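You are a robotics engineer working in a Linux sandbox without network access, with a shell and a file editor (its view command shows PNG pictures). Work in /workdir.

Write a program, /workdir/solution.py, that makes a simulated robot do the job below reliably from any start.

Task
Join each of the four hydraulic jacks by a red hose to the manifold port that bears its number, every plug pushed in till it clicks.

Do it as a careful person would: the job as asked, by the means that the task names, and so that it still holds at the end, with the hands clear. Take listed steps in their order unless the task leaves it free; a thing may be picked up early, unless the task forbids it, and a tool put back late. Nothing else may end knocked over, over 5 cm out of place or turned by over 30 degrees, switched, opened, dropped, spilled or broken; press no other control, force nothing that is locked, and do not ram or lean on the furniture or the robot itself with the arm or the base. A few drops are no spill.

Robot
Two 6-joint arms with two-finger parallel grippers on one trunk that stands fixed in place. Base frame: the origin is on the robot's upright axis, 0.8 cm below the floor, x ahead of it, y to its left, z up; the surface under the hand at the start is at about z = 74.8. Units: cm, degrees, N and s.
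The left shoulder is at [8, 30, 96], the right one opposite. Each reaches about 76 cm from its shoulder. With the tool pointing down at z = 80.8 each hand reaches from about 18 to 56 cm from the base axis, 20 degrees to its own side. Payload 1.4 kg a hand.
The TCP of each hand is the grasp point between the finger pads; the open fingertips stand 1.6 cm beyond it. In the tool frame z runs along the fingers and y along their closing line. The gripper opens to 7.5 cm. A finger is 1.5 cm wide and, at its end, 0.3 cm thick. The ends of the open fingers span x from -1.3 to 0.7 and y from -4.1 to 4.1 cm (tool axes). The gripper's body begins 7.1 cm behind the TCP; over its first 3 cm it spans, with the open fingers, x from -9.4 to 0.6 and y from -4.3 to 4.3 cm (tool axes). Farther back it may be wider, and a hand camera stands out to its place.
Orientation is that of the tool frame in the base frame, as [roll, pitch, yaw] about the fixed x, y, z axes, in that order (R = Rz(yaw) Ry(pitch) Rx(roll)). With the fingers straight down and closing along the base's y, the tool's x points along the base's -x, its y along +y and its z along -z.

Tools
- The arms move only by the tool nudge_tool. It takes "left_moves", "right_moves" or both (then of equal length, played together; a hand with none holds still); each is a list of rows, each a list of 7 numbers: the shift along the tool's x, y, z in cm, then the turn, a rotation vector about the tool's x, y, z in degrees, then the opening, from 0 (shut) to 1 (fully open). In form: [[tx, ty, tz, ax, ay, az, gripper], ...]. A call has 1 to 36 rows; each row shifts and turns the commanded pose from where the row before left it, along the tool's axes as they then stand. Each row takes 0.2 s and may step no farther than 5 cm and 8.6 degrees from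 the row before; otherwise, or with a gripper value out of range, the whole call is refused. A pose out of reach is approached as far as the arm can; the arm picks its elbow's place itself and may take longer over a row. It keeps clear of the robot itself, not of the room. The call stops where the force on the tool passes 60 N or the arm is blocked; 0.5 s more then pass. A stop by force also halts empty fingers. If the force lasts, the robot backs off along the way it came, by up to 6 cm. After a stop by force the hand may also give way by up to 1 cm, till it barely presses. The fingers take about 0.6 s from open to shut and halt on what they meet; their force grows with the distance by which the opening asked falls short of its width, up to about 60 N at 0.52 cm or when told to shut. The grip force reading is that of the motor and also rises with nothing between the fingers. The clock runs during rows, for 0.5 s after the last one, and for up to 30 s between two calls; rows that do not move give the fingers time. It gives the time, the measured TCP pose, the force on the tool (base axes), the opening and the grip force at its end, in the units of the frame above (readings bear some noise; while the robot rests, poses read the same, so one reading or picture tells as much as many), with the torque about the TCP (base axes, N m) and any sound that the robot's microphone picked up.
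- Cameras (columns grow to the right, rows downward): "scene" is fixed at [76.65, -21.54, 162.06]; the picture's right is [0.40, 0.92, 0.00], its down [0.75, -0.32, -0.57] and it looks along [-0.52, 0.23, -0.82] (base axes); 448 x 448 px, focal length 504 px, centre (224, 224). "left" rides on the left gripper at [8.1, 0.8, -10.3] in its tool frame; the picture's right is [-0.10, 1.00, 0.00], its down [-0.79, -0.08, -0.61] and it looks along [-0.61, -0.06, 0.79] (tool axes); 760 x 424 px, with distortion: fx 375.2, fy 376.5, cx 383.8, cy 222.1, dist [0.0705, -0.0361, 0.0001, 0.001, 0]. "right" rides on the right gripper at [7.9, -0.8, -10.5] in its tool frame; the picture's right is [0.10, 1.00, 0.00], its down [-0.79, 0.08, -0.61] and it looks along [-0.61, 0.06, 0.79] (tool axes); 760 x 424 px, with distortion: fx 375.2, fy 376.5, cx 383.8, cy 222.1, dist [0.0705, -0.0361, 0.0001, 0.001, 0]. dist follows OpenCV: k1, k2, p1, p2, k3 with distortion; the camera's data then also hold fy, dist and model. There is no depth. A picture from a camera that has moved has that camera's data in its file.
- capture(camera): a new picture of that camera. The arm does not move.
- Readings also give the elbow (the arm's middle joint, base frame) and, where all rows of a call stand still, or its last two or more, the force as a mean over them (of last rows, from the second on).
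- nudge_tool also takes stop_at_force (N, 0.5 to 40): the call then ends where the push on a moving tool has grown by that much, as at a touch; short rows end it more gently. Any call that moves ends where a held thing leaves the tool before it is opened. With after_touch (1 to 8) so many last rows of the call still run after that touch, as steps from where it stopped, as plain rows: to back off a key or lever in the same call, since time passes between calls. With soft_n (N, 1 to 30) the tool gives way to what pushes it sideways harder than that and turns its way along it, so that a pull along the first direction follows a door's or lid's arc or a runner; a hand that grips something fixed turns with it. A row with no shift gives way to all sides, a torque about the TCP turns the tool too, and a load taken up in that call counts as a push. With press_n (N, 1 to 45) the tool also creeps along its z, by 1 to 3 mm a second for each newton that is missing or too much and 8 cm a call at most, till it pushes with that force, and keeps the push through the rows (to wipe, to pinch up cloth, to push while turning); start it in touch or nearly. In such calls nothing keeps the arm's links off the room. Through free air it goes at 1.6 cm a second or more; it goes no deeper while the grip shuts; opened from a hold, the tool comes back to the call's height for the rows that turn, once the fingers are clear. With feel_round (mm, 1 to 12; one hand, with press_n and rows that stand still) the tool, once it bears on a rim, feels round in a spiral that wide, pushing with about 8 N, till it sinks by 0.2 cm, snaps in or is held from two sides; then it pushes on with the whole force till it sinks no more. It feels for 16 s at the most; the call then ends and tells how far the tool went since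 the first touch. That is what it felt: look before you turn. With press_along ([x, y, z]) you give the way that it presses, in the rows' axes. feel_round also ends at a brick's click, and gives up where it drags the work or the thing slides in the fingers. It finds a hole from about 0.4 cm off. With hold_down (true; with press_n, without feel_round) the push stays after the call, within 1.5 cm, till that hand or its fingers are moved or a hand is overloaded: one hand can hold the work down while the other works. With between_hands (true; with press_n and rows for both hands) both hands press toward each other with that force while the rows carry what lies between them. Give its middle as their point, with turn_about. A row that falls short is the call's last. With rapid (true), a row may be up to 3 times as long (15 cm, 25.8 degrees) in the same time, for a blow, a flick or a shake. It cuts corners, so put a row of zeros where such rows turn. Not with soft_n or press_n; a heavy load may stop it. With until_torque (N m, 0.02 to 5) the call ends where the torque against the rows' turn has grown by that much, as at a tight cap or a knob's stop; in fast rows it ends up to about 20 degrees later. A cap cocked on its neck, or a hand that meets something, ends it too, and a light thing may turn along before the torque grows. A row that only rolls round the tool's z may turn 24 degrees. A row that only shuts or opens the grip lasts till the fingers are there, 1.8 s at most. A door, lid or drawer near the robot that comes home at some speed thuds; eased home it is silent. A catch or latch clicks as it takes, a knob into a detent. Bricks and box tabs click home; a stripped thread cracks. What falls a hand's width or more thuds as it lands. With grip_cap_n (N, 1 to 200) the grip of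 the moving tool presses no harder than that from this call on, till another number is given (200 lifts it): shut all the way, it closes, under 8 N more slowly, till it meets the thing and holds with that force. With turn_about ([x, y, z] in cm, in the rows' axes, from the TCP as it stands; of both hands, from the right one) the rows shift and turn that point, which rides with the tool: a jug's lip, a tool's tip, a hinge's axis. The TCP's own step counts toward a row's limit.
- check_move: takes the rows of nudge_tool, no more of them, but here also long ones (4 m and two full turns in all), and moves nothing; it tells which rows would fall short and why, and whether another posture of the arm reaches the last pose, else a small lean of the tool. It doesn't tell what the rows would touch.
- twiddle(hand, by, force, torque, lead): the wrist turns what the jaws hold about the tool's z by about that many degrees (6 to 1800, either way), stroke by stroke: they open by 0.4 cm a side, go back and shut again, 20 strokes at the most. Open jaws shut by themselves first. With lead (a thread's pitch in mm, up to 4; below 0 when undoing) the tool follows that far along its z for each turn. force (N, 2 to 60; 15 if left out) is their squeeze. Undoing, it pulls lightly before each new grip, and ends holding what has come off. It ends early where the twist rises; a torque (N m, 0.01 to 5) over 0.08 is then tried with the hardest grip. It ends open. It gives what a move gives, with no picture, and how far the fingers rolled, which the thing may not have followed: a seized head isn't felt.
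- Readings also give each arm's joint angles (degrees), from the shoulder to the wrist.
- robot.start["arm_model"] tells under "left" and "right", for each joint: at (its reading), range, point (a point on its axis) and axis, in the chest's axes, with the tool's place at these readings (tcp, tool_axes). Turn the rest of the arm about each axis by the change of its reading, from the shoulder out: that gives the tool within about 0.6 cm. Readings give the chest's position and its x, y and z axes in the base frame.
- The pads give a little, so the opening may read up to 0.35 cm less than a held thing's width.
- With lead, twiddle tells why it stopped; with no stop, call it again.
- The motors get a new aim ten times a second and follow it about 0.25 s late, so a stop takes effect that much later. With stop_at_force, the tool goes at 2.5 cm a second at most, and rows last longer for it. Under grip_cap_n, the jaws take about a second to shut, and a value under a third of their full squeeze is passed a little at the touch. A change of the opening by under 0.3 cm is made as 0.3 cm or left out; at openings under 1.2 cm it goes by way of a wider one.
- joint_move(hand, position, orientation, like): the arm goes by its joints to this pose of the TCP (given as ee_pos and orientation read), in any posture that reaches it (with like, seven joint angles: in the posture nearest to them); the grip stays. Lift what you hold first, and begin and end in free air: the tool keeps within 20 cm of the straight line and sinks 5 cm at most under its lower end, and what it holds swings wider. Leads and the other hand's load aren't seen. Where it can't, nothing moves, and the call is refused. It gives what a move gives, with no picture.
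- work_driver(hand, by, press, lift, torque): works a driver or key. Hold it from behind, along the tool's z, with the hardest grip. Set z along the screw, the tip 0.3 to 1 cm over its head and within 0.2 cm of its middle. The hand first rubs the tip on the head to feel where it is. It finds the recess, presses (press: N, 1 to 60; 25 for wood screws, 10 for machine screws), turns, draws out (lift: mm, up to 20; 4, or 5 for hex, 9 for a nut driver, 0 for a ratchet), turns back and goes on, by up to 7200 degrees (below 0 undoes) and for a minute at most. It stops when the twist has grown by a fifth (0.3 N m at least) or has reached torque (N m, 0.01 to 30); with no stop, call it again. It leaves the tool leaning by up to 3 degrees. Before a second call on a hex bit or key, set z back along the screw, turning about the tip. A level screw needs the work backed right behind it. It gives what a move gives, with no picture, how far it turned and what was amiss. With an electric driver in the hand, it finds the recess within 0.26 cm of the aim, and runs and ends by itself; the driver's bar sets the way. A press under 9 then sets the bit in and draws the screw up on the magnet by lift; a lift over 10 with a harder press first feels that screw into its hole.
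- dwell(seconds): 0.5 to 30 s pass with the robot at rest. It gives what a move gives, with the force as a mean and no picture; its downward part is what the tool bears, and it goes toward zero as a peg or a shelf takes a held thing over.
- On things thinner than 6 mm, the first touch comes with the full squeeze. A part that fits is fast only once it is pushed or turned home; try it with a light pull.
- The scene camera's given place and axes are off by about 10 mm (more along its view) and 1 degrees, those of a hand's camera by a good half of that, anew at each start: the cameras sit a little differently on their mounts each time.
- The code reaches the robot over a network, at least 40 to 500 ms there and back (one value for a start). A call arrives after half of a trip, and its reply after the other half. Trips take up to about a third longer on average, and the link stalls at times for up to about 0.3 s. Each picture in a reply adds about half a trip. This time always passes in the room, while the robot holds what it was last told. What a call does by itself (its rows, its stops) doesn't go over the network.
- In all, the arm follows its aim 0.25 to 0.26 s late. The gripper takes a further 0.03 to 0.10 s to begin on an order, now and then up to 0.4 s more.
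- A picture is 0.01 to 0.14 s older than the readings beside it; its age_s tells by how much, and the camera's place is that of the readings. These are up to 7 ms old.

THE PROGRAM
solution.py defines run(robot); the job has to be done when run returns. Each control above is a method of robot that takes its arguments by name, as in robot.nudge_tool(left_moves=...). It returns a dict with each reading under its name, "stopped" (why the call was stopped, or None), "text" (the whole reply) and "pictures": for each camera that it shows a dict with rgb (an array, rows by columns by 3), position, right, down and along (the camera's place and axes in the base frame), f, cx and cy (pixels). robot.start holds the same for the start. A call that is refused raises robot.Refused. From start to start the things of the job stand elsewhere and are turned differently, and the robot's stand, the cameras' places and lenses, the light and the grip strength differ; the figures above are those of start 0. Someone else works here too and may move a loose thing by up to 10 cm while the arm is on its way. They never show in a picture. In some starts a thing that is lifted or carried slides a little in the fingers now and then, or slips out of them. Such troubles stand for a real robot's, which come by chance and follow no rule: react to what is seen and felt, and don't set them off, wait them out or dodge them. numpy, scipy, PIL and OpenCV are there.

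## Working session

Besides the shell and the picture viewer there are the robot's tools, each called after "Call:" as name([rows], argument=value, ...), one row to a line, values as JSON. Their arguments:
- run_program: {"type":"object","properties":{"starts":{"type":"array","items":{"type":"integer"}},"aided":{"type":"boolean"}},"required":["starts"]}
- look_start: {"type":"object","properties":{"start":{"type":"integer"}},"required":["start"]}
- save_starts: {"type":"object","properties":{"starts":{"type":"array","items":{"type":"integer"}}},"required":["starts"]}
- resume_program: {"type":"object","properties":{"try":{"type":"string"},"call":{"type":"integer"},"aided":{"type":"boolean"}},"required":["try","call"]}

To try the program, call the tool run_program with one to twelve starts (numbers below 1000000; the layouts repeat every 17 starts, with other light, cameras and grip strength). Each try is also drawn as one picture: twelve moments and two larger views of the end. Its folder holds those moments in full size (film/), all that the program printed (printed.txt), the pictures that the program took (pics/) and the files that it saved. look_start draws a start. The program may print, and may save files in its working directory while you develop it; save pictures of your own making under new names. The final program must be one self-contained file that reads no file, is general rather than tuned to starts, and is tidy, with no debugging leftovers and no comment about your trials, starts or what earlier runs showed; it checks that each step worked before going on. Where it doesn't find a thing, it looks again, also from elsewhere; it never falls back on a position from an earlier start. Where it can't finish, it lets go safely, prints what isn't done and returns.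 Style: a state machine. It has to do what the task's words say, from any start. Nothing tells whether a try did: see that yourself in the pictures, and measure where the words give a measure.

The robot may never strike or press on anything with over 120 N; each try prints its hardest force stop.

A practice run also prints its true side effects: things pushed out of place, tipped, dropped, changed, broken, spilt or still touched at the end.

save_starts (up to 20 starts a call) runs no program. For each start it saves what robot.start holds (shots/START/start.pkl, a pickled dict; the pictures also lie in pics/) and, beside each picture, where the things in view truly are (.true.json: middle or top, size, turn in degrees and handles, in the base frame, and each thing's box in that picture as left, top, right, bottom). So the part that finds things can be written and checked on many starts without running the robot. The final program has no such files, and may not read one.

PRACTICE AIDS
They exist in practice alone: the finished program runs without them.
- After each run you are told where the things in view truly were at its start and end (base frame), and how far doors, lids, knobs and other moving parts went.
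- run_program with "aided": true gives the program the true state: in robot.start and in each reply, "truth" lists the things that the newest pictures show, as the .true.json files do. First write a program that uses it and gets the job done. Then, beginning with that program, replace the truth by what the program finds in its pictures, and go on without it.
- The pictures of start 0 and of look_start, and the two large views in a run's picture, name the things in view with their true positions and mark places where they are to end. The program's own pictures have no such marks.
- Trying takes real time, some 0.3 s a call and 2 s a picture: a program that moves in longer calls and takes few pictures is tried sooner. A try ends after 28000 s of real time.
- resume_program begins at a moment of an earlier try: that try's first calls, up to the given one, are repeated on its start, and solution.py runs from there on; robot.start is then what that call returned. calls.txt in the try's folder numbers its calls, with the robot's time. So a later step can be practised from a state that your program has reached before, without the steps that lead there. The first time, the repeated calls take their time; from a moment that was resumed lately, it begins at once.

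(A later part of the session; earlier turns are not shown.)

```bash
cd /workdir && cat dev/build.sh && cat dev/resume.txt 2>/dev/null; bash dev/build.sh && python -c "import solution" && cat dev/dbg.py && cat parts/g_arm.py parts/g_space.py
```

```text
#!/bin/bash
cd /workdir
cat parts/*.py dev/dbg.py > dev/sol.py
cat parts/*.py | grep -v '^ *debug[_a-z]*(' > dev/final.py
if [ "$1" = final ]; then cp dev/final.py solution.py; else cp dev/sol.py solution.py; fi
python -m py_compile dev/sol.py


# ---- debug
import pickle, time, builtins, traceback
np.set_printoptions(precision=2,suppress=True,linewidth=220,legacy='1.25')
LOG=[]; STATS=[]; _f=None; LAST={}; LAYOUTS=[]; CHECK={}
def euler(T): return Rotation.from_matrix(T[:3,:3]).as_euler('xyz',degrees=True)
def debug(*a,loud=False):
    if _f: builtins.print('%5.0f c%d v%d'%(LAST.get('clock',0),LAST.get('calls',0),len(LOG)-1),*a,file=_f,flush=True)
    if loud: builtins.print('%.0f'%LAST.get('clock',0),*a)
def debug_set(o,**k): o.__dict__.update(k)
def debug_reply(arm,r):
    LAST['clock']=r.get('clock',LAST.get('clock')); LAST['truth']=r.get('truth'); LAST['calls']=LAST.get('calls',-2)+1; LAST['F']=r.get(arm.side+'_ft_force')
    extra=[l for l in r['text'].split('\n') if not l.startswith(('left_','right_','chest','clock','stops so far')) and 'joints allow' not in l and 'mean force' not in l and l.strip()]
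    if extra and LAST['clock']>0 and (LAST['F'] or 'heard' in r['text']): debug('   !!',arm.side,[e[:90] for e in extra],'F',LAST['F'])
def debug_view(arm,v):
    LOG.append(dict(side=arm.side,jpg=cv2.imencode('.jpg',v.rgb,[cv2.IMWRITE_JPEG_QUALITY,94,cv2.IMWRITE_JPEG_SAMPLING_FACTOR,cv2.IMWRITE_JPEG_SAMPLING_FACTOR_444])[1],K=v.K,dist=v.dist,given=v.given,T=v.T,q=v.q,n=v.marks_seen,marks=getattr(v,'marks',None),x=arm.calibration.x.copy(),truth=LAST['truth'],tool=arm.tool(),clear=cv2.imencode('.png',v.clear)[1],width=arm.width,command=arm.command,reading=arm.reading,clock=LAST['clock'],held=getattr(LAST.get('job'),'held',None),plug=getattr(LAST.get('job'),'plug',None)))
    v.index=len(LOG)-1
def debug_layout(layout,sightings):
    LAYOUTS.append(dict(hoses=[dict(h.__dict__) for h in layout.hoses],views=[v.index for v,_ in sightings],cost=layout.cost,seated=set(LAST['job'].seated),call=LAST['calls'],x=[a.calibration.x.copy() for a in LAST['job'].arms]))
def debug_stat(click,socket,force,shove,misses):
    if click: STATS.append('%d:%s'%(socket,'+'.join(map(str,shove or [force])))+'m'*misses)
def debug_state(job,state):
    LAST['job']=job
    debug('==',state.__name__,job.arm.side,job.step and job.step.socket)
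    if state.__name__=='survey':
        CHECK[LAST['calls']]=dict(clock=LAST['clock'],arm=job.arms.index(job.arm),job={k:copy.deepcopy(getattr(job,k)) for k in 'number partner seated failures drags setbacks shunned'.split()},
            layout=job.layout and dict(ends=list(job.layout.ends),ranked=job.layout.ranked),
            arms=[dict(x=a.calibration.x.copy(),cov=a.calibration.cov.copy(),rest={k:copy.deepcopy(getattr(a,k)) for k in 'clicks q reading width command opening seat slack adrift'.split()}) for a in job.arms])
def _resume(robot):
    name=open('/workdir/dev/resume.txt').read().split()[0]
    D=pickle.load(open(f'/workdir/runs/{name}/state.pkl','rb'))
    call,c=min(D['check'].items(),key=lambda kv:abs(kv[1]['clock']-robot.start['clock']))
    class R: pass
    r=R(); r.start=D['start']; r.nudge_tool=robot.nudge_tool; r.capture=robot.capture; r.Refused=robot.Refused; LAST['start']=D['start']
    job=Job(r); job.__dict__.update(c['job']); job.arm=job.arms[c['arm']]; LAST['calls']=call; LAST['clock']=c['clock']
    if c['layout']: job.layout=Layout.__new__(Layout); job.layout.__dict__.update(c['layout'])
    for a,d in zip(job.arms,c['arms']): a.calibration.x,a.calibration.cov=d['x'],d['cov']; a.__dict__.update(d['rest'])
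    job.locate=job.survey; job.run()
_run=run
def run(robot):
    global _f
    _f=open('log.txt','w'); t=time.time(); LAST['start']=robot.start
    try: _resume(robot) if robot.start['clock']>1 else _run(robot)
    except Exception: debug(traceback.format_exc(),loud=True)
    finally:
        debug(' '.join(STATS),'views',len(LOG),'real %.0f cpu %.0f'%(time.time()-t,time.process_time()),loud=True)
        pickle.dump(LOG,open('log.pkl','wb')); pickle.dump(dict(layouts=LAYOUTS,check=CHECK,start=LAST['start']),open('state.pkl','wb'))


# ---------------------------------------------------------------- an arm with its camera

JOINT_STIFFNESS = np.array([80, 80, 80, 10, 10, 10])  # N m a radian
JOINT_SLACK = np.array([0.1, 0.42, 0.2, 0.2, 0.22, 0.15])  # degrees by which friction holds a joint back
CRUISE_Z = 9.0
TOP_HEIGHT = 75.0  # of the table in the base frame, roughly


class Arm:
    """Moves a hand to poses in the rig frame. The soft joints trail their command, so it keeps count of that."""

    def __init__(self, robot, side):
        self.robot, self.side = robot, side
        self.sign = 1 if side == "left" else -1
        self.kinematics = Kinematics(robot.start, side)
        self.calibration = Calibration(self.kinematics)
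        self.clicks = 0
        self.read(robot.start)
        self.command, self.slack = self.reading, np.zeros(6)
        self.adrift = False  # after a stop the command is not known till the hand is free again
        self.opening = min(1.0, self.width / FULL_WIDTH)
        self.seat = inv(self.reading) @ View(robot.start["pictures"][side]).given

    def read(self, reply):
        self.q = np.array(reply[self.side + "_joint angles"])[self.kinematics.used]
        axes = Rotation.from_euler("xyz", reply[self.side + "_orientation"], degrees=True).as_matrix()
        self.reading = pose(axes, reply[self.side + "_ee_pos"])
        self.width = reply[self.side + "_width"]
        self.listen(reply)

    def listen(self, reply):
        self.clicks += bool(re.search(r"heard:.*(snap|click)", reply["text"]))
        debug_reply(self, reply)

    def tool(self):
        return self.calibration.to_rig(self.q) @ self.reading

    def from_base(self, position, tilt, yaw=0.0):
        """A hand's pose in the rig frame, from its place in the base frame with y toward the arm's own side."""
        base = twist(self.calibration.x[Calibration.BASE])
        return base @ pose(hand_axes(tilt, self.sign * yaw), np.multiply(position, [1, self.sign, 1]))

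    def solve(self, goal):
        """The joints' readings at a pose, and their room to their limits in degrees."""
        x = self.calibration.x
        q, room = self.kinematics.inverse(inv(twist(x[Calibration.BASE])) @ goal, self.kinematics.home)
        return q - x[Calibration.OFFSET] - x[Calibration.PLAY], room

    def room(self, *goals):
        return min(self.solve(goal)[1] for goal in goals)

    def lag(self):
        """The shift and turn by which the command leads the hand, beyond the joints' slack."""
        rest = self.command_for(self.q)
        shift, turn = (self.command - rest)[:3, 3], rotvec(self.command[:3, :3] @ rest[:3, :3].T)
        return np.r_[shift / max(1, np.linalg.norm(shift) / 2), turn / max(1, np.linalg.norm(turn) / 5)]

    def command_for(self, q, lag=(0,) * 6):
        T = self.kinematics.forward(q + self.slack)[0] @ inv(self.kinematics.forward(self.q)[0]) @ self.reading
        return pose(rot(lag[3:]) @ T[:3, :3], T[:3, 3] + lag[:3])

    def play(self, commands, step=4.5, turn=8.0, **options):
        """Leads the command through poses, a row at least for each. Tells whether it got to the end."""
        rows, at = [], self.command
        for goal in commands:
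            shift, spin = (goal - at)[:3, 3], rotvec(at[:3, :3].T @ goal[:3, :3])
            count = int(max(1, np.ceil(np.linalg.norm(shift) / step), np.ceil(np.linalg.norm(spin) / turn)))
            rows += [np.r_[shift @ at[:3, :3] @ rot(spin * k / count) / count, spin / count, self.opening].tolist()
                     for k in range(count)]
            at = goal
        for first in range(0, len(rows), 36):
            reply = self.robot.nudge_tool(**{self.side + "_moves": rows[first:first + 36]}, **options)
            self.read(reply)
            if reply["stopped"] or "out of reach" in reply["text"]:
                self.command, self.adrift = self.reading, True
                return False
        self.command = at
        return True

    def move(self, *goals, step=4.5, lag=None):
        """Leads the hand through poses, taking up the slack of each joint that turns back."""
        commands, lag = [], self.lag() if lag is None else lag
        for before, goal in zip((self.tool(), *goals), goals):
            q = self.solve(goal)[0]
            back = self.kinematics.toward(self.kinematics.forward(q)[0] @ inv(goal) @ before, q)[0]
            self.slack = np.clip(self.slack - 4 * back, -JOINT_SLACK, JOINT_SLACK)
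            commands.append(self.command_for(q, lag))
        arrived = self.play(commands + commands[-1:], step)
        if arrived and self.adrift:
            self.command = self.command_for(self.q)
        return arrived

    def travel(self, goal, height=CRUISE_Z, step=4.5):
        """Goes to a pose by way of a height that clears plugs and hoses."""
        ends = self.tool(), goal
        raised = [shifted(T, EZ * (height - T[2, 3])) for T in ends if T[2, 3] < height - 0.5]
        self.adrift = not self.move(*raised, goal, step=step)

    def grip(self, opening, force=200):
        self.opening = opening
        self.play([self.command] * 4, grip_cap_n=force)

    def park(self):
        goal = self.from_base([24, 36, 100], 5)
        if np.linalg.norm((goal - self.tool())[:3, 3]) > 5:
            self.travel(goal)

    def loaded(self, goal, lag, point, force):
        """The command that holds the hand at a pose while a point on it presses along x with a force."""
        q = self.solve(goal)[0]
        T, points, axes = self.kinematics.forward(q)
        torques = np.cross(axes, apply(T @ inv(goal), point) - points) @ (T @ inv(goal))[:3, 0] * force / 100
        return self.command_for(q + np.degrees(torques / JOINT_STIFFNESS), lag)

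    def capture(self):
        reply = self.robot.capture(camera=self.side)
        self.listen(reply)
        view = View(reply["pictures"][self.side])
        view.q, self.reading = self.q, view.given @ inv(self.seat)
        mask_fingers(view, self.seat @ twist(self.calibration.x[Calibration.SEAT]), self.width, 2)
        return view

    def capture_past_fingers(self):
        """One picture made of two, with the fingers open and shut, so that they hide next to nothing."""
        view = self.capture()
        self.grip(float(self.opening < 0.5))
        other = self.capture()
        rays = view.rays(np.indices(view.clear.shape)[::-1].reshape(2, -1).T).reshape(view.rgb.shape)
        same = other.project(view.T[:3, 3] + rays * (view.T[2, 3] - TOP_HEIGHT) / np.maximum(-rays[..., 2:], 0.3))
        rgb, clear = sample(other.rgb, same), sample(other.clear, same)
        free = [cv2.distanceTransform(mask, cv2.DIST_L2, 3) for mask in (view.clear, clear)]
        gain = np.median(((view.rgb + 1.0) / (rgb + 1.0))[np.minimum(*free) > 10], 0)
        filled = free[0] < np.minimum(free[1], 12)
        view.rgb = np.where(filled[..., None], np.clip(rgb * gain, 0, 255).astype(np.uint8), view.rgb)
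        view.clear = view.clear | clear
        return view

    def place(self, view, plugged, keep=0.0, held=None, first=None):
        """Sets a view's pose by the rig's marks. keep tells how much of the joints' play still holds."""
        self.calibration.forget_play(keep)
        clear = view.clear.copy()
        if held is not None:
            view.T = self.calibration.camera(view)
            mask_plug(view, self.tool() @ held)
        view.marks_seen, view.numbers = self.calibration.observe_rig(view, plugged, first)
        view.clear, view.tone = clear, tones(view)
        debug_view(self, view)
        return view


# ---------------------------------------------------------------- room for the hand, and the order of the work

GRIP_BACK, GRIP_UP = 1.5, 0.74  # the TCP behind and over the middle of a held hexagon
PAD_AHEAD = 0.7  # the middle of the pads before the TCP
GRIP_WIDTH = 3.15
PINCH_WIDTH, PINCH_FORCE = 2.4, 25  # for taking a hose or a ferrule
# Ways to take a plug: the fingers' turn against its axis and their tilt. Tilted further, they stand back from the rig.
GRIPS = [(turn, tilt) for tilt in (30, 36) for turn in (0, -12, 12, -24, 24)]
CROWDED, BARRED = 30.0, 100.0  # what a grip costs with a loose thing, or a fixed thing, in the way

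Step = collections.namedtuple("Step", "cost trouble hose end socket arm grip")


def grip_pose(plug, turn=0, tilt=30):
    """The hand's pose on a plug, whatever the plug's roll."""
    pitch = -np.degrees(np.arcsin(plug[2, 0]))
    level = pose(rot(EZ * heading(plug)) @ rot(EY * pitch * (abs(pitch) > 4)), plug[:3, 3])
    return level @ pose(rot(EZ * turn), (PAD_AHEAD - GRIP_BACK) * EX) @ pose(hand_axes(tilt), [-PAD_AHEAD, 0, GRIP_UP])


def grip_width(turn):
    return GRIP_WIDTH + 0.03 * abs(turn)


@functools.lru_cache(None)
def hand_points(width):
    """Points on the fingers and the gripper's body, in the tool frame."""
    behind = np.arange(-1.6, 10, 0.6)
    front = np.interp(behind, [-1.6, 2.1, 5.5, 7.1], [-0.5, -3.9, -9, -9.4])
    thickness = np.interp(behind, [-1.6, 1.16, 4.33, 5.3], [0.3, 0.75, 2.06, 2.6])
    return np.array([[x, side * (width / 2 + out), -z] for z, edge, thick in zip(behind, front, thickness)
                     for x in np.linspace(edge, 0.6, 5) for out in (0, thick) for side in (-1, 1)])


def plug_balls(plug):
    """A plug as a row of balls: x, y, z and radius."""
    places = np.outer([-2.4, -1.7, -0.7, 0, 0.7, 1.7, 2.4], EX)
    return np.c_[apply(plug, places), [FERRULE_RADIUS] * 2 + [HEX_CORNER] * 3 + [NIPPLE_RADIUS] * 2]


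def hose_balls(hose, end=None, skip=5.0):
    """The fixed and the loose parts of a hose as balls, without the plug and the first stretch at an end."""
    line = hose.line if end is None else hose.line_from(end)[int(skip / HOSE_STEP):]
    fixed, loose = [np.zeros((0, 4))], [np.c_[line, np.full(len(line), HOSE_RADIUS)]]
    for other in {0, 1} - {end}:
        (loose if hose.sockets[other] is None else fixed).append(plug_balls(hose.plugs[other]))
    return np.vstack(fixed), np.vstack(loose)


def clutter(hoses, own, end, skip):
    """The fixed and the loose balls of all hoses that an end of one of them has to mind."""
    return [np.vstack(balls) for balls in zip(*[hose_balls(hose, end if hose is own else None, skip) for hose in hoses])]


def ball_distance(points, balls):
    """The least distance from points to balls; points without a height count at any height."""
    return (cdist(points, balls[:, :points.shape[1]]) - balls[:, 3]).min(initial=9.0)


def rig_distance(points):
    x, y, z = points.T
    aside = np.abs(y[:, None] - SOCKET_Y)
    jacks = np.maximum(np.hypot(x - 5, aside[:, IS_JACK].min(1)) - JACK_RADIUS, z - 7)
    sockets = np.maximum(np.hypot(aside.min(1), z) - 1.3, -x)
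    manifold, plate = np.maximum(3.25 - x, z - 10), np.maximum(1 - x, z - TABLE_Z - 1.2)
    return np.min([jacks, sockets, manifold, plate])


def hand_trouble(hand, width, balls, plug=None):
    """What it costs to lower the hand to a pose, and to lift a plug from there, for the things that are near."""
    fixed, loose = balls
    points = apply(hand, hand_points(width))
    hard = min(rig_distance(points), ball_distance(points, fixed))
    column = apply(hand, [[x, y, 1.6] for x in (-0.5, 0.6) for y in np.linspace(-1, 1, 7) * (width / 2 + 0.15)])
    if plug is not None:
        column = np.vstack([column, plug_balls(plug)[:-2, :3]])
    soft = ball_distance(column[:, :2], np.vstack(balls)) - 0.15
    return BARRED * (hard < 0.2) + CROWDED * (soft < 0) + 10 * max(0, 1 - hard) + 8 * max(0, 0.9 - soft)


def grip_trouble(plug, balls):
    """The cost of each of the GRIPS on a plug."""
    return np.array([hand_trouble(grip_pose(plug, turn, tilt), grip_width(turn), balls, plug)
                     + 0.12 * abs(turn) + 0.3 * (tilt - 30) for turn, tilt in GRIPS])


def reach_trouble(arm, hand):
    room = arm.room(hand, shifted(hand, 7 * EZ))
    return BARRED if room < 3 else 0.2 * max(0, 25 - room) + 0.3 * max(0, -arm.sign * hand[1, 3] - 3)


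def can_push(arm, socket):
    return arm.room(grip_pose(seated_pose(socket))) >= 20


class Planner:
    """Orders the plugs that are left so that each is likely to lie free when its turn comes."""

    def __init__(self, hoses, partner, arms):
        self.arms = arms
        self.hoses = tuple(sorted(hoses, key=lambda hose: -hose.line[:, 1].mean()))
        taken = {socket for hose in hoses for socket in hose.sockets}
        pairs = sorted({tuple(sorted(pair)) for pair in partner.items()}, key=lambda pair: -SOCKET_Y[list(pair)].sum())
        free = iter(pair for pair in pairs if not taken & set(pair))
        self.pairs = [next((pair for pair in pairs if set(pair) & set(hose.sockets)), None) or next(free)
                      for hose in self.hoses]
        for method in (self.rest, self.nearness, self.reach, self.after):
            setattr(self, method.__name__, functools.lru_cache(None)(method))

    def options(self, hoses):
        """Each step that could come next, with the cost of it and of all that follows."""
        half_done = sum(len(hose.loose_ends()) == 1 for hose in hoses)
        for k, (hose, pair) in enumerate(zip(hoses, self.pairs)):
            for end in hose.loose_ends():
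                socket = pair[1 - end] if pair[end] in hose.sockets else pair[end]
                fetch, bring = self.reach(hose, end, socket)
                nearness = np.array([self.nearness(hose, end, other) for other in hoses])
                trouble = fetch + nearness.max(0)
                arm, grip = np.unravel_index((trouble + bring).argmin(), trouble.shape)
                cost = (min(trouble[arm, grip], 0.7 * BARRED) + 15 * (nearness[:, grip] >= CROWDED).sum() + bring[arm, 0]
                        + 0.15 * plug_gap(hose.plugs[end], seated_pose(socket)) + 2 * half_done
                        + 0.97 * self.rest(hoses[:k] + (self.after(hose, end, socket),) + hoses[k + 1:]))
                yield Step(cost, trouble[arm, grip], hose, end, socket, self.arms[arm], GRIPS[grip])

    def rest(self, hoses):
        return min((step.cost for step in self.options(hoses)), default=0.0)

    def after(self, hose, end, socket):
        return hose.after(end, socket)

    def nearness(self, hose, end, other):
        """What each grip on a plug costs for another hose; a plug that has not been seen may lie a little aside."""
        balls = hose_balls(other, end if other is hose else None)
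        asides = (-1.3, 0, 1.3) if hose.sure[end] is None else (0,)
        return np.mean([grip_trouble(shifted(hose.plugs[end], aside * EY), balls) for aside in asides], 0)

    def reach(self, hose, end, socket):
        """By arm, the cost of reaching each grip on a plug and of reaching its socket."""
        rooms = np.array([[arm.room(grip_pose(seated_pose(socket)))] for arm in self.arms])
        return (np.array([[reach_trouble(arm, grip_pose(hose.plugs[end], *grip)) for grip in GRIPS] for arm in self.arms]),
                np.where(rooms < 20, 25, 0.1 * np.maximum(0, 60 - rooms)))


def plan_drag(hoses, hose, end, arms, least, shunned):
    """How to pull a plug clear by its ferrule or its hose, by at least some way, not at the shunned places.

    Gives the arm, the hand's pose on the hose and the motion to make, or None."""
    plug, line = hose.plugs[end], hose.line_from(end)
    holds = [(0.0, apply(plug, -2.6 * EX), plug[:3, 0])]
    holds += [(k * HOSE_STEP, line[k], line[k - 2] - line[k + 2]) for k in range(3, 26, 2)]
    pinches = []
    for (length, point, way), turn, arm in itertools.product(holds, (0, -20, 20), arms):
        level = pose(rot(EZ * (np.degrees(np.arctan2(way[1], way[0])) + turn)), [*point[:2], PLUG_Z - 0.2])
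        hand = level @ pose(hand_axes(30), [-PAD_AHEAD, 0, GRIP_UP])
        cost = hand_trouble(hand, PINCH_WIDTH, clutter(hoses, hose, end, length + 5))
        cost += 20 * sum(np.linalg.norm(hand[:3, 3] - place) < 2.5 for place in shunned)
        if cost < BARRED:
            pinches.append((cost + reach_trouble(arm, hand) + 0.8 * length + 0.1 * abs(turn), arm, hand))
    balls = clutter(hoses, hose, end, HOSE_LENGTH / 2)
    raised = balls[0], balls[1][balls[1][:, 2] > PLUG_Z + 0.5]
    plans = []
    for cost, arm, hand in sorted(pinches, key=lambda pinch: pinch[0])[:4]:
        for back, aside in itertools.product((1, 4, 7), np.arange(-10.5, 11, 1.5)):
            swing = np.clip(2.5 * aside - heading(plug), -30, 30)
            motion = pose(rot(EZ * swing), hand[:3, 3] + [-back, aside, 0]) @ pose(None, -hand[:3, 3])
            lying = motion @ plug
            if hose.sockets[1 - end] is not None:
                lying[0, 3] = max(lying[0, 3], min(plug[0, 3], -3))
            way = max(hand_trouble(shifted(motion @ hand, share * np.array([back, -aside, 0])), 1.0, raised)
                      for share in np.linspace(0, 0.8, 6))
            total = (cost + way + grip_trouble(lying, balls).min() + 0.4 * np.hypot(back, aside)
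                     + 0.3 * min(CROWDED, grip_trouble(shifted(lying, -1.5 * np.sign(aside) * EY), balls).min()))
            if total < BARRED and np.hypot(back, aside) > least:
                plans.append((total, arm, hand, motion))
    return next((plan[1:] for plan in sorted(plans, key=lambda plan: plan[0]) if plan[1].room(plan[3] @ plan[2]) > 3), None)


def free_spot(hoses, hose, end, arms):
    """A pose on the table, near where a plug lay, at which each of these arms can take it."""
    plug, balls = hose.plugs[end], clutter(hoses, hose, end, HOSE_LENGTH / 2)
    spots = [pose(None, [x, y, PLUG_Z]) for x in (-4, -8, -12, -16) for y in np.arange(-36, 37, 1.5)]
    spots.sort(key=lambda spot: hand_trouble(grip_pose(spot), GRIP_WIDTH + 1.5, balls, spot) + 0.5 * plug_gap(spot, plug))
    return next((spot for spot in spots if all(arm.room(grip_pose(spot)) > 18 for arm in arms)), plug)
```

Call:
run_program(starts=[1,6,7,8,10,11,13,14,15,16])

```text
start 1: the program ran to its end; ended at 518 s after 434 calls; force stops 0; side effects: none; picture: runs/020_start1/film.png
truly, at the start (base frame, cm): red hydraulic hose middle [25.4, 26.1, 77.0]; hose plug middle [36.9, 27.3, 76.1], turned -59.0 degrees; hose plug middle [35.9, 31.0, 75.8], turned -75.0 degrees; red hydraulic hose middle [34.4, 19.5, 75.9]; hose plug middle [45.7, 15.4, 75.8], turned -96.0 degrees; hose plug middle [43.6, 18.0, 76.2], turned -117.0 degrees; red hydraulic hose middle [37.4, -0.9, 75.4]; hose plug middle [46.7, 6.4, 75.8], turned -67.0 degrees; hose plug middle [49.2, 0.8, 75.8], turned -67.0 degrees; red hydraulic hose middle [35.8, -25.5, 75.4]; hose plug middle [44.5, -17.3, 75.8], turned -61.0 degrees; hose plug middle [47.4, -22.6, 75.8], turned -61.0 degrees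; top plate middle [40.6, 41.6, 76.0], turned -83.0 degrees; gear wheel middle [24.6, 45.2, 75.6], turned -63.0 degrees; filter candle middle [35.4, 53.7, 82.0], turned -83.0 degrees; candle holder middle [32.3, 56.2, 76.1], turned -83.0 degrees
truly, at the end (base frame, cm): red hydraulic hose middle [40.0, 14.8, 78.9]; hose plug middle [51.4, 4.9, 79.7], turned -85.0 degrees; hose plug middle [48.6, 27.4, 79.7], turned -82.0 degrees; red hydraulic hose middle [39.7, 13.4, 77.6]; hose plug middle [50.8, 9.5, 79.7], turned -83.0 degrees; hose plug middle [49.7, 18.5, 79.7], turned -83.0 degrees; red hydraulic hose middle [41.8, -10.2, 78.1]; hose plug middle [52.5, -4.3, 79.7], turned -83.0 degrees; hose plug middle [53.5, -13.3, 79.7], turned -84.0 degrees; red hydraulic hose middle [43.3, -12.2, 79.0]; hose plug middle [51.9, 0.3, 79.7], turned -82.0 degrees; hose plug middle [54.6, -22.2, 79.7], turned -84.0 degrees; filter candle middle [29.9, 53.1, 82.0], turned -83.0 degrees; gear wheel middle [24.6, 45.2, 75.6], turned -63.0 degrees; filter candle middle [35.4, 53.7, 82.0], turned -83.0 degrees; filter candle middle [29.2, 58.6, 82.0], turned -83.0 degrees
255 SETBACK a plug could not be pulled clear
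All four jacks are joined to their ports.
518 6:34 5:19 4:28 7:34 1:28 2:28 3:28 0:19 views 152 real 754 cpu 89

start 6: the program ran to its end; ended at 1085 s after 682 calls; force stops 0; side effects: none; picture: runs/020_start6/film.png
truly, at the start (base frame, cm): red hydraulic hose middle [29.9, 27.3, 74.4]; hose plug middle [41.6, 32.1, 74.8], turned -52.0 degrees; hose plug middle [33.1, 39.7, 74.8], turned -29.0 degrees; red hydraulic hose middle [27.6, 10.0, 74.5]; hose plug middle [36.8, 15.5, 74.9], turned -21.0 degrees; hose plug middle [33.9, 20.2, 74.8], turned -47.0 degrees; red hydraulic hose middle [27.9, 1.3, 74.7]; hose plug middle [39.2, -0.7, 74.8], turned -114.0 degrees; hose plug middle [38.4, -3.3, 74.8], turned -100.0 degrees; red hydraulic hose middle [31.5, -12.2, 74.4]; hose plug middle [43.4, -11.7, 74.8], turned -102.0 degrees; hose plug middle [42.1, -17.5, 74.8], turned -102.0 degrees; top plate middle [39.5, 51.3, 74.9], turned -88.0 degrees; gear wheel middle [23.8, 56.4, 74.5], turned -68.0 degrees; filter candle middle [29.8, 63.7, 81.0], turned -88.0 degrees; filter candle middle [35.4, 63.9, 81.0], turned -88.0 degrees
truly, at the end (base frame, cm): red hydraulic hose middle [34.6, 16.6, 75.6]; hose plug middle [47.0, 13.9, 78.6], turned -89.0 degrees; hose plug middle [43.5, 25.9, 74.8], turned -61.0 degrees; red hydraulic hose middle [36.1, 24.8, 78.3]; hose plug middle [46.8, 18.5, 78.6], turned -89.0 degrees; hose plug middle [46.5, 27.6, 78.6], turned -89.0 degrees; red hydraulic hose middle [36.2, -0.4, 78.2]; hose plug middle [47.2, 4.6, 78.6], turned -88.0 degrees; hose plug middle [47.5, -4.4, 78.6], turned -89.0 degrees; red hydraulic hose middle [37.5, -2.4, 77.5]; hose plug middle [47.1, 9.2, 78.6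], turned -88.0 degrees; hose plug middle [47.8, -13.4, 78.6], turned -89.0 degrees; gear wheel middle [23.8, 56.4, 74.5], turned -68.0 degrees; filter candle middle [29.8, 63.7, 81.0], turned -88.0 degrees; top plate middle [39.5, 51.3, 74.9], turned -88.0 degrees; filter candle middle [35.4, 63.9, 81.0], turned -88.0 degrees
438 SETBACK the fingers did not get down to the plug
498 MISS 4
534 MISS 4
658 SETBACK a plug could not be pulled clear
702 SETBACK a plug could not be pulled clear
747 SETBACK the fingers did not get down to the plug
775 SETBACK the fingers did not get down to the plug
816 SETBACK the fingers did not get down to the plug
842 SETBACK the fingers did not get down to the plug
882 SETBACK a plug could not be pulled clear
926 SETBACK the fingers did not get down to the plug
1029 SETBACK a plug could not be pulled clear
1082 SETBACK the plug was not held well
Not done: the plug was not held well. Still without a plug: jack 2.
1085 1:28 2:28 5:28 6:28 3:19 4:28mm 7:28 views 220 real 1477 cpu 173

start 7: the program ran to its end; ended at 484 s after 422 calls; force stops 0; side effects: none; picture: runs/020_start7/film.png
truly, at the start (base frame, cm): red hydraulic hose middle [37.3, 5.0, 76.3]; hose plug middle [46.4, 12.2, 76.0], turned -34.0 degrees; hose plug middle [41.6, 16.4, 75.9], turned -35.0 degrees; red hydraulic hose middle [33.7, 3.9, 75.4]; hose plug middle [43.3, -3.2, 75.9], turned -112.0 degrees; hose plug middle [45.5, 2.4, 75.9], turned -112.0 degrees; red hydraulic hose middle [29.2, -8.9, 75.4]; hose plug middle [40.7, -7.9, 75.9], turned -111.0 degrees; hose plug middle [40.0, -14.5, 75.9], turned -101.0 degrees; red hydraulic hose middle [32.2, -27.8, 75.4]; hose plug middle [44.1, -28.0, 75.9], turned -105.0 degrees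; hose plug middle [42.5, -33.8, 75.9], turned -105.0 degrees; top plate middle [46.8, 36.4, 76.0], turned -93.0 degrees; gear wheel middle [31.6, 42.6, 75.6], turned -73.0 degrees; filter candle middle [38.1, 49.5, 82.0], turned -93.0 degrees; filter candle middle [43.7, 49.2, 82.0], turned -93.0 degrees
truly, at the end (base frame, cm): red hydraulic hose middle [41.6, 10.3, 78.5]; hose plug middle [51.1, -1.5, 79.7], turned -94.0 degrees; hose plug middle [52.3, 21.0, 79.7], turned -91.0 degrees; red hydraulic hose middle [40.3, 7.9, 78.3]; hose plug middle [51.4, 3.0, 79.7], turned -93.0 degrees; hose plug middle [51.9, 12.1, 79.7], turned -93.0 degrees; red hydraulic hose middle [39.1, -15.1, 78.4]; hose plug middle [50.7, -10.8, 79.7], turned -93.0 degrees; hose plug middle [50.2, -19.9, 79.7], turned -93.0 degrees; red hydraulic hose middle [40.4, -17.0, 78.3]; hose plug middle [50.9, -6.2, 79.7], turned -92.0 degrees; hose plug middle [49.8, -28.8, 79.7], turned -94.0 degrees; gear wheel middle [31.6, 42.6, 75.6], turned -73.0 degrees; top plate middle [46.8, 36.4, 76.0], turned -93.0 degrees
380 SETBACK a plug could not be pulled clear
All four jacks are joined to their ports.
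484 5:28 6:34 0:28 3:28 4:28 7:34 2:28 1:28 views 149 real 707 cpu 89

start 8: the program ran to its end; ended at 1182 s after 747 calls; force stops 0; side effects: none; picture: runs/020_start8/film.png
truly, at the start (base frame, cm): red hydraulic hose middle [29.5, 20.4, 75.4]; hose plug middle [42.1, 23.4, 75.8], turned -61.0 degrees; hose plug middle [33.8, 32.4, 75.8], turned -37.0 degrees; red hydraulic hose middle [31.7, -0.3, 75.4]; hose plug middle [44.0, 0.4, 75.8], turned -69.0 degrees; hose plug middle [40.4, 8.3, 75.8], turned -63.0 degrees; red hydraulic hose middle [32.2, -15.1, 75.4]; hose plug middle [42.2, -9.2, 75.8], turned -74.0 degrees; hose plug middle [43.7, -13.3, 75.8], turned -67.0 degrees; red hydraulic hose middle [29.3, -25.2, 75.4]; hose plug middle [41.0, -24.5, 75.8], turned -102.0 degrees; hose plug middle [40.3, -29.1, 75.8], turned -93.0 degrees; top plate middle [41.3, 43.4, 75.9], turned -88.0 degrees; candle holder middle [34.4, 58.7, 76.0], turned -88.0 degrees
truly, at the end (base frame, cm): red hydraulic hose middle [35.2, 9.3, 76.7]; hose plug middle [48.7, 5.9, 79.6], turned -89.0 degrees; hose plug middle [40.2, 22.6, 75.8], turned -36.0 degrees; red hydraulic hose middle [37.1, 15.2, 79.4]; hose plug middle [48.6, 10.6, 79.6], turned -90.0 degrees; hose plug middle [48.3, 19.6, 79.6], turned -88.0 degrees; red hydraulic hose middle [37.8, -8.3, 78.2]; hose plug middle [49.0, -3.3, 79.6], turned -87.0 degrees; hose plug middle [49.2, -12.3, 79.6], turned -90.0 degrees; red hydraulic hose middle [35.2, -1.5, 76.5]; hose plug middle [48.9, 1.3, 79.6], turned -88.0 degrees; hose plug middle [39.9, -14.4, 75.8], turned -143.0 degrees; filter candle middle [31.7, 55.8, 82.0], turned -88.0 degrees; filter candle middle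 [37.3, 56.0, 82.0], turned -88.0 degrees; top plate middle [41.3, 43.4, 75.9], turned -88.0 degrees; filter candle middle [37.1, 61.6, 82.0], turned -88.0 degrees
376 SETBACK a plug could not be pulled clear
413 SETBACK a plug could not be pulled clear
456 SETBACK the fingers did not get down to the plug
592 SETBACK a plug could not be pulled clear
677 SETBACK a plug could not be pulled clear
773 SETBACK a plug could not be pulled clear
861 SETBACK a plug could not be pulled clear
938 SETBACK a plug could not be pulled clear
1018 SETBACK a plug could not be pulled clear
1098 SETBACK a plug could not be pulled clear
1179 SETBACK a plug could not be pulled clear
Not done: a plug could not be pulled clear. Still without a plug: jack 2, jack 3.
1182 5:19 6:28 1:28 2:28 3:28 4:19 views 205 real 1569 cpu 311

start 10: the program ran to its end; ended at 862 s after 675 calls; force stops 0; side effects: none; picture: runs/020_start10/film.png
truly, at the start (base frame, cm): red hydraulic hose middle [28.0, 30.4, 74.2]; hose plug middle [39.3, 33.9, 74.7], turned -58.0 degrees; hose plug middle [36.1, 39.0, 74.7], turned -58.0 degrees; red hydraulic hose middle [26.3, 12.1, 74.2]; hose plug middle [38.0, 12.7, 74.7], turned -68.0 degrees; hose plug middle [36.8, 16.8, 74.7], turned -82.0 degrees; red hydraulic hose middle [27.1, 1.9, 74.2]; hose plug middle [36.7, 8.7, 74.7], turned -69.0 degrees; hose plug middle [38.9, 3.1, 74.7], turned -69.0 degrees; red hydraulic hose middle [29.2, -21.2, 74.2]; hose plug middle [32.6, -8.3, 74.7], turned -32.0 degrees; hose plug middle [42.2, -18.9, 74.7], turned -62.0 degrees; top plate middle [35.1, 54.7, 74.8], turned -82.0 degrees
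truly, at the end (base frame, cm): red hydraulic hose middle [34.7, 27.8, 77.5]; hose plug middle [46.2, 18.2, 78.5], turned -83.0 degrees; hose plug middle [43.2, 40.6, 78.5], turned -81.0 degrees; red hydraulic hose middle [34.1, 27.0, 77.1]; hose plug middle [45.6, 22.8, 78.5], turned -83.0 degrees; hose plug middle [44.4, 31.7, 78.4], turned -82.0 degrees; red hydraulic hose middle [36.9, 2.8, 77.8]; hose plug middle [47.5, 9.1, 78.5], turned -82.0 degrees; hose plug middle [48.6, 0.0, 78.5], turned -83.0 degrees; red hydraulic hose middle [38.4, 1.1, 77.3]; hose plug middle [46.8, 13.6, 78.5], turned -81.0 degrees; hose plug middle [49.8, -8.8, 78.5], turned -84.0 degrees; top plate middle [35.1, 54.7, 74.8], turned -82.0 degrees
107 MISS 6
362 SETBACK a plug could not be pulled clear
410 SETBACK a plug could not be pulled clear
451 SETBACK the fingers did not get down to the plug
554 SETBACK a plug could not be pulled clear
592 SETBACK a plug could not be pulled clear
624 SETBACK the fingers did not get down to the plug
731 SETBACK the plug was not held well
754 SETBACK the fingers did not get down to the plug
779 SETBACK the fingers did not get down to the plug
805 SETBACK the fingers did not get down to the plug
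All four jacks are joined to their ports.
862 6:28m 5:34 1:34 2:34 4:28 3:34 7:34 0:28 views 220 real 1292 cpu 169

start 11: the program ran to its end; ended at 562 s after 458 calls; force stops 0; side effects: none; picture: runs/020_start11/film.png
truly, at the start (base frame, cm): red hydraulic hose middle [28.6, 17.9, 75.4]; hose plug middle [40.5, 17.6, 75.8], turned -77.0 degrees; hose plug middle [39.1, 23.5, 75.8], turned -77.0 degrees; red hydraulic hose middle [27.6, 0.4, 75.4]; hose plug middle [39.1, 3.6, 75.8], turned -60.0 degrees; hose plug middle [36.0, 8.7, 75.8], turned -60.0 degrees; red hydraulic hose middle [37.0, -9.3, 75.4]; hose plug middle [46.6, -0.4, 75.8], turned -69.0 degrees; hose plug middle [49.4, -13.3, 75.8], turned -86.0 degrees; red hydraulic hose middle [26.8, -29.6, 75.4]; hose plug middle [36.5, -22.8, 75.8], turned -70.0 degrees; hose plug middle [38.6, -28.5, 75.8], turned -70.0 degrees; top plate middle [36.9, 37.7, 76.0], turned -80.0 degrees; filter candle middle [25.6, 48.6, 82.0], turned -80.0 degrees; gear wheel middle [20.7, 40.4, 75.6], turned -60.0 degrees; candle holder middle [27.8, 51.8, 76.1], turned -80.0 degrees
truly, at the end (base frame, cm): red hydraulic hose middle [37.7, 11.0, 78.2]; hose plug middle [49.5, 1.6, 79.6], turned -81.0 degrees; hose plug middle [45.6, 23.9, 79.7], turned -79.0 degrees; red hydraulic hose middle [36.7, 8.7, 78.5]; hose plug middle [48.7, 6.1, 79.6], turned -81.0 degrees; hose plug middle [47.2, 15.1, 79.6], turned -80.0 degrees; red hydraulic hose middle [40.7, -14.0, 78.5]; hose plug middle [51.1, -7.5, 79.6], turned -80.0 degrees; hose plug middle [52.7, -16.4, 79.6], turned -80.0 degrees; red hydraulic hose middle [42.4, -15.8, 78.2]; hose plug middle [50.3, -3.0, 79.6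], turned -79.0 degrees; hose plug middle [54.2, -25.3, 79.6], turned -81.0 degrees; filter candle middle [25.6, 48.6, 82.0], turned -80.0 degrees; filter candle middle [31.1, 49.5, 82.0], turned -80.0 degrees; gear wheel middle [20.7, 40.4, 75.6], turned -60.0 degrees; filter candle middle [24.6, 54.1, 82.0], turned -80.0 degrees
160 MISS 5
519 MISS 0
All four jacks are joined to their ports.
562 6:28 5:34m 1:28 2:28 4:34 7:28 3:19 0:28m views 176 real 795 cpu 88

start 13: the program ran to its end; ended at 458 s after 418 calls; force stops 0; side effects: none; picture: runs/020_start13/film.png
truly, at the start (base frame, cm): red hydraulic hose middle [27.2, 25.1, 73.7]; hose plug middle [35.3, 16.4, 74.1], turned -122.0 degrees; hose plug middle [38.5, 21.5, 74.1], turned -122.0 degrees; red hydraulic hose middle [33.3, 2.2, 73.7]; hose plug middle [44.7, -0.9, 74.1], turned -90.0 degrees; hose plug middle [44.8, 5.1, 74.1], turned -91.0 degrees; red hydraulic hose middle [33.5, -15.5, 73.7]; hose plug middle [43.2, -5.6, 74.1], turned -58.0 degrees; hose plug middle [45.2, -22.8, 74.1], turned -107.0 degrees; red hydraulic hose middle [23.8, -23.4, 73.7]; hose plug middle [35.5, -25.0, 74.1], turned -112.0 degrees; hose plug middle [33.3, -30.5, 74.1], turned -112.0 degrees; top plate middle [44.9, 37.9, 74.3], turned -94.0 degrees; gear wheel middle [29.9, 44.5, 73.9], turned -74.0 degrees; filter candle middle [42.1, 50.9, 80.3], turned -94.0 degrees
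truly, at the end (base frame, cm): red hydraulic hose middle [39.4, 11.9, 76.6]; hose plug middle [48.6, -0.1, 78.0], turned -95.0 degrees; hose plug middle [50.2, 22.5, 78.0], turned -93.0 degrees; red hydraulic hose middle [37.9, 9.8, 76.8]; hose plug middle [48.9, 4.5, 78.0], turned -94.0 degrees; hose plug middle [49.5, 13.5, 78.0], turned -94.0 degrees; red hydraulic hose middle [36.3, -13.2, 76.9]; hose plug middle [48.0, -9.3, 78.0], turned -93.0 degrees; hose plug middle [47.3, -18.4, 78.0], turned -94.0 degrees; red hydraulic hose middle [37.5, -15.3, 76.5]; hose plug middle [48.3, -4.8, 78.0], turned -93.0 degrees; hose plug middle [46.6, -27.3, 78.0], turned -95.0 degrees; top plate middle [44.9, 37.9, 74.3], turned -94.0 degrees
All four jacks are joined to their ports.
458 5:28 6:28 1:15 2:28 3:28 0:19 4:28 7:28 views 158 real 703 cpu 86

start 14: the program ran to its end; ended at 691 s after 488 calls; force stops 0; side effects: none; picture: runs/020_start14/film.png
truly, at the start (base frame, cm): red hydraulic hose middle [27.3, 10.0, 74.9]; hose plug middle [38.8, 12.2, 75.1], turned -66.0 degrees; hose plug middle [36.8, 16.8, 75.1], turned -68.0 degrees; red hydraulic hose middle [24.6, 2.0, 75.1]; hose plug middle [32.4, -6.8, 75.1], turned -122.0 degrees; hose plug middle [35.9, -1.9, 75.1], turned -123.0 degrees; red hydraulic hose middle [31.1, -6.4, 74.6]; hose plug middle [42.3, -10.2, 75.1], turned -123.0 degrees; hose plug middle [39.1, -15.2, 75.1], turned -123.0 degrees; red hydraulic hose middle [24.3, -26.9, 74.6]; hose plug middle [36.0, -28.9, 75.1], turned -115.0 degrees; hose plug middle [33.5, -34.4, 75.1], turned -115.0 degrees; filter candle middle [43.0, 45.3, 81.3], turned -103.0 degrees; gear wheel middle [35.4, 39.6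, 74.8], turned -83.0 degrees; filter candle middle [48.5, 44.0, 81.3], turned -103.0 degrees; filter candle middle [44.2, 50.7, 81.3], turned -103.0 degrees
truly, at the end (base frame, cm): red hydraulic hose middle [39.8, 5.7, 77.4]; hose plug middle [47.1, -7.3, 78.9], turned -104.0 degrees; hose plug middle [52.1, 14.8, 78.9], turned -102.0 degrees; red hydraulic hose middle [38.0, 4.3, 78.0]; hose plug middle [48.1, -2.9, 78.9], turned -103.0 degrees; hose plug middle [50.1, 6.0, 78.9], turned -103.0 degrees; red hydraulic hose middle [33.0, -18.4, 77.8]; hose plug middle [45.1, -16.3, 78.9], turned -102.0 degrees; hose plug middle [43.1, -25.2, 78.9], turned -103.0 degrees; red hydraulic hose middle [33.9, -20.6, 77.6]; hose plug middle [46.1, -11.8, 78.9], turned -102.0 degrees; hose plug middle [41.1, -33.9, 78.9], turned -104.0 degrees; gear wheel middle [35.4, 39.6, 74.8], turned -83.0 degrees; filter candle middle [43.0, 45.3, 81.3], turned -103.0 degrees; filter candle middle [44.2, 50.7, 81.3], turned -103.0 degrees; filter candle middle [48.5, 44.0, 81.3], turned -103.0 degrees
296 SETBACK the plug was not held well
523 MISS 4
All four jacks are joined to their ports.
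691 6:19 5:28 1:34 3:28 0:19 4:28m 7:34 2:19 views 177 real 950 cpu 115

start 15: the program ran to its end; ended at 597 s after 436 calls; force stops 0; side effects: none; picture: runs/020_start15/film.png
truly, at the start (base frame, cm): red hydraulic hose middle [30.1, 27.3, 74.6]; hose plug middle [37.7, 17.7, 75.0], turned -128.0 degrees; hose plug middle [41.9, 24.7, 75.0], turned -117.0 degrees; red hydraulic hose middle [36.8, -1.0, 75.3]; hose plug middle [47.3, 4.7, 75.1], turned -49.0 degrees; hose plug middle [43.8, 8.3, 75.0], turned -51.0 degrees; red hydraulic hose middle [35.8, -3.8, 74.6]; hose plug middle [47.7, -2.6, 75.0], turned -98.0 degrees; hose plug middle [46.6, -8.6, 75.0], turned -99.0 degrees; red hydraulic hose middle [29.9, -29.2, 74.6]; hose plug middle [41.1, -25.1, 75.0], turned -85.0 degrees; hose plug middle [41.6, -31.1, 75.0], turned -85.0 degrees; filter candle middle [38.8, 48.7, 81.2], turned -94.0 degrees; gear wheel middle [32.1, 41.9, 74.8], turned -74.0 degrees; filter candle middle [44.4, 48.2, 81.2], turned -94.0 degrees; top plate middle [47.2, 35.3, 75.2], turned -94.0 degrees
truly, at the end (base frame, cm): red hydraulic hose middle [41.5, 9.2, 77.4]; hose plug middle [50.7, -2.7, 78.8], turned -95.0 degrees; hose plug middle [52.3, 19.8, 78.9], turned -93.0 degrees; red hydraulic hose middle [40.0, 7.3, 77.7]; hose plug middle [51.0, 1.8, 78.9], turned -94.0 degrees; hose plug middle [51.7, 10.9, 78.8], turned -94.0 degrees; red hydraulic hose middle [38.3, -15.7, 77.7]; hose plug middle [50.0, -12.0, 78.9], turned -94.0 degrees; hose plug middle [49.3, -21.0, 78.8], turned -94.0 degrees; red hydraulic hose middle [39.5, -17.9, 77.4]; hose plug middle [50.2, -7.4, 78.8], turned -93.0 degrees; hose plug middle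 [48.6, -30.0, 78.8], turned -95.0 degrees; gear wheel middle [32.1, 41.9, 74.8], turned -74.0 degrees; top plate middle [47.2, 35.3, 75.2], turned -94.0 degrees
311 MISS 5
All four jacks are joined to their ports.
597 1:28 2:28 6:28 5:28m 4:28 7:28 3:28 0:34 views 166 real 788 cpu 85

start 16: the program ran to its end; ended at 950 s after 905 calls; force stops 0; side effects: none; picture: runs/020_start16/film.png
truly, at the start (base frame, cm): red hydraulic hose middle [30.0, 24.4, 74.3]; hose plug middle [41.5, 21.6, 74.7], turned -89.0 degrees; hose plug middle [41.4, 27.6, 74.7], turned -89.0 degrees; red hydraulic hose middle [29.6, 1.8, 74.3]; hose plug middle [41.2, 4.1, 74.7], turned -64.0 degrees; hose plug middle [38.6, 9.5, 74.7], turned -64.0 degrees; red hydraulic hose middle [29.4, -6.8, 74.6]; hose plug middle [40.3, -2.1, 74.7], turned -80.0 degrees; hose plug middle [40.6, -5.9, 74.7], turned -70.0 degrees; red hydraulic hose middle [26.6, -10.4, 74.4]; hose plug middle [37.5, -15.4, 74.8], turned -129.0 degrees; hose plug middle [33.6, -19.8, 74.7], turned -127.0 degrees; top plate middle [37.1, 43.6, 74.9], turned -84.0 degrees; gear wheel middle [21.1, 47.5, 74.5], turned -64.0 degrees
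truly, at the end (base frame, cm): red hydraulic hose middle [38.8, 19.0, 79.5]; hose plug middle [47.1, 6.7, 78.5], turned -85.0 degrees; hose plug middle [44.8, 29.3, 78.5], turned -85.0 degrees; red hydraulic hose middle [35.0, 14.6, 77.1]; hose plug middle [46.7, 11.3, 78.6], turned -84.0 degrees; hose plug middle [45.7, 20.3, 78.5], turned -84.0 degrees; red hydraulic hose middle [37.3, -8.1, 76.8]; hose plug middle [48.1, -2.4, 78.5], turned -84.0 degrees; hose plug middle [49.0, -11.5, 78.5], turned -84.0 degrees; red hydraulic hose middle [38.8, -10.2, 77.7]; hose plug middle [47.6, 2.1, 78.5], turned -84.0 degrees; hose plug middle [49.9, -20.4, 78.5], turned -85.0 degrees; filter candle middle [26.6, 55.3, 80.9], turned -84.0 degrees; gear wheel middle [21.1, 47.5, 74.5], turned -64.0 degrees; filter candle middle [32.1, 55.8, 80.9], turned -84.0 degrees; top plate middle [37.1, 43.6, 74.9], turned -84.0 degrees
134 SETBACK the plug was not held well
377 SETBACK the fingers did not get down to the plug
406 SETBACK a plug could not be pulled clear
434 SETBACK the fingers did not get down to the plug
505 SETBACK the fingers did not get down to the plug
598 MISS 1
669 SETBACK the plug was not held well
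690 SETBACK the fingers did not get down to the plug
713 SETBACK a plug could not be pulled clear
757 MISS 2
780 MISS 2
804 MISS 2
825 MISS 2
849 MISS 2
886 SETBACK the plug was not held well
All four jacks are joined to their ports.
950 6:19 3:28 0:34 5:28 4:28 7:28 1:34m 2:28 views 344 real 1696 cpu 152
```

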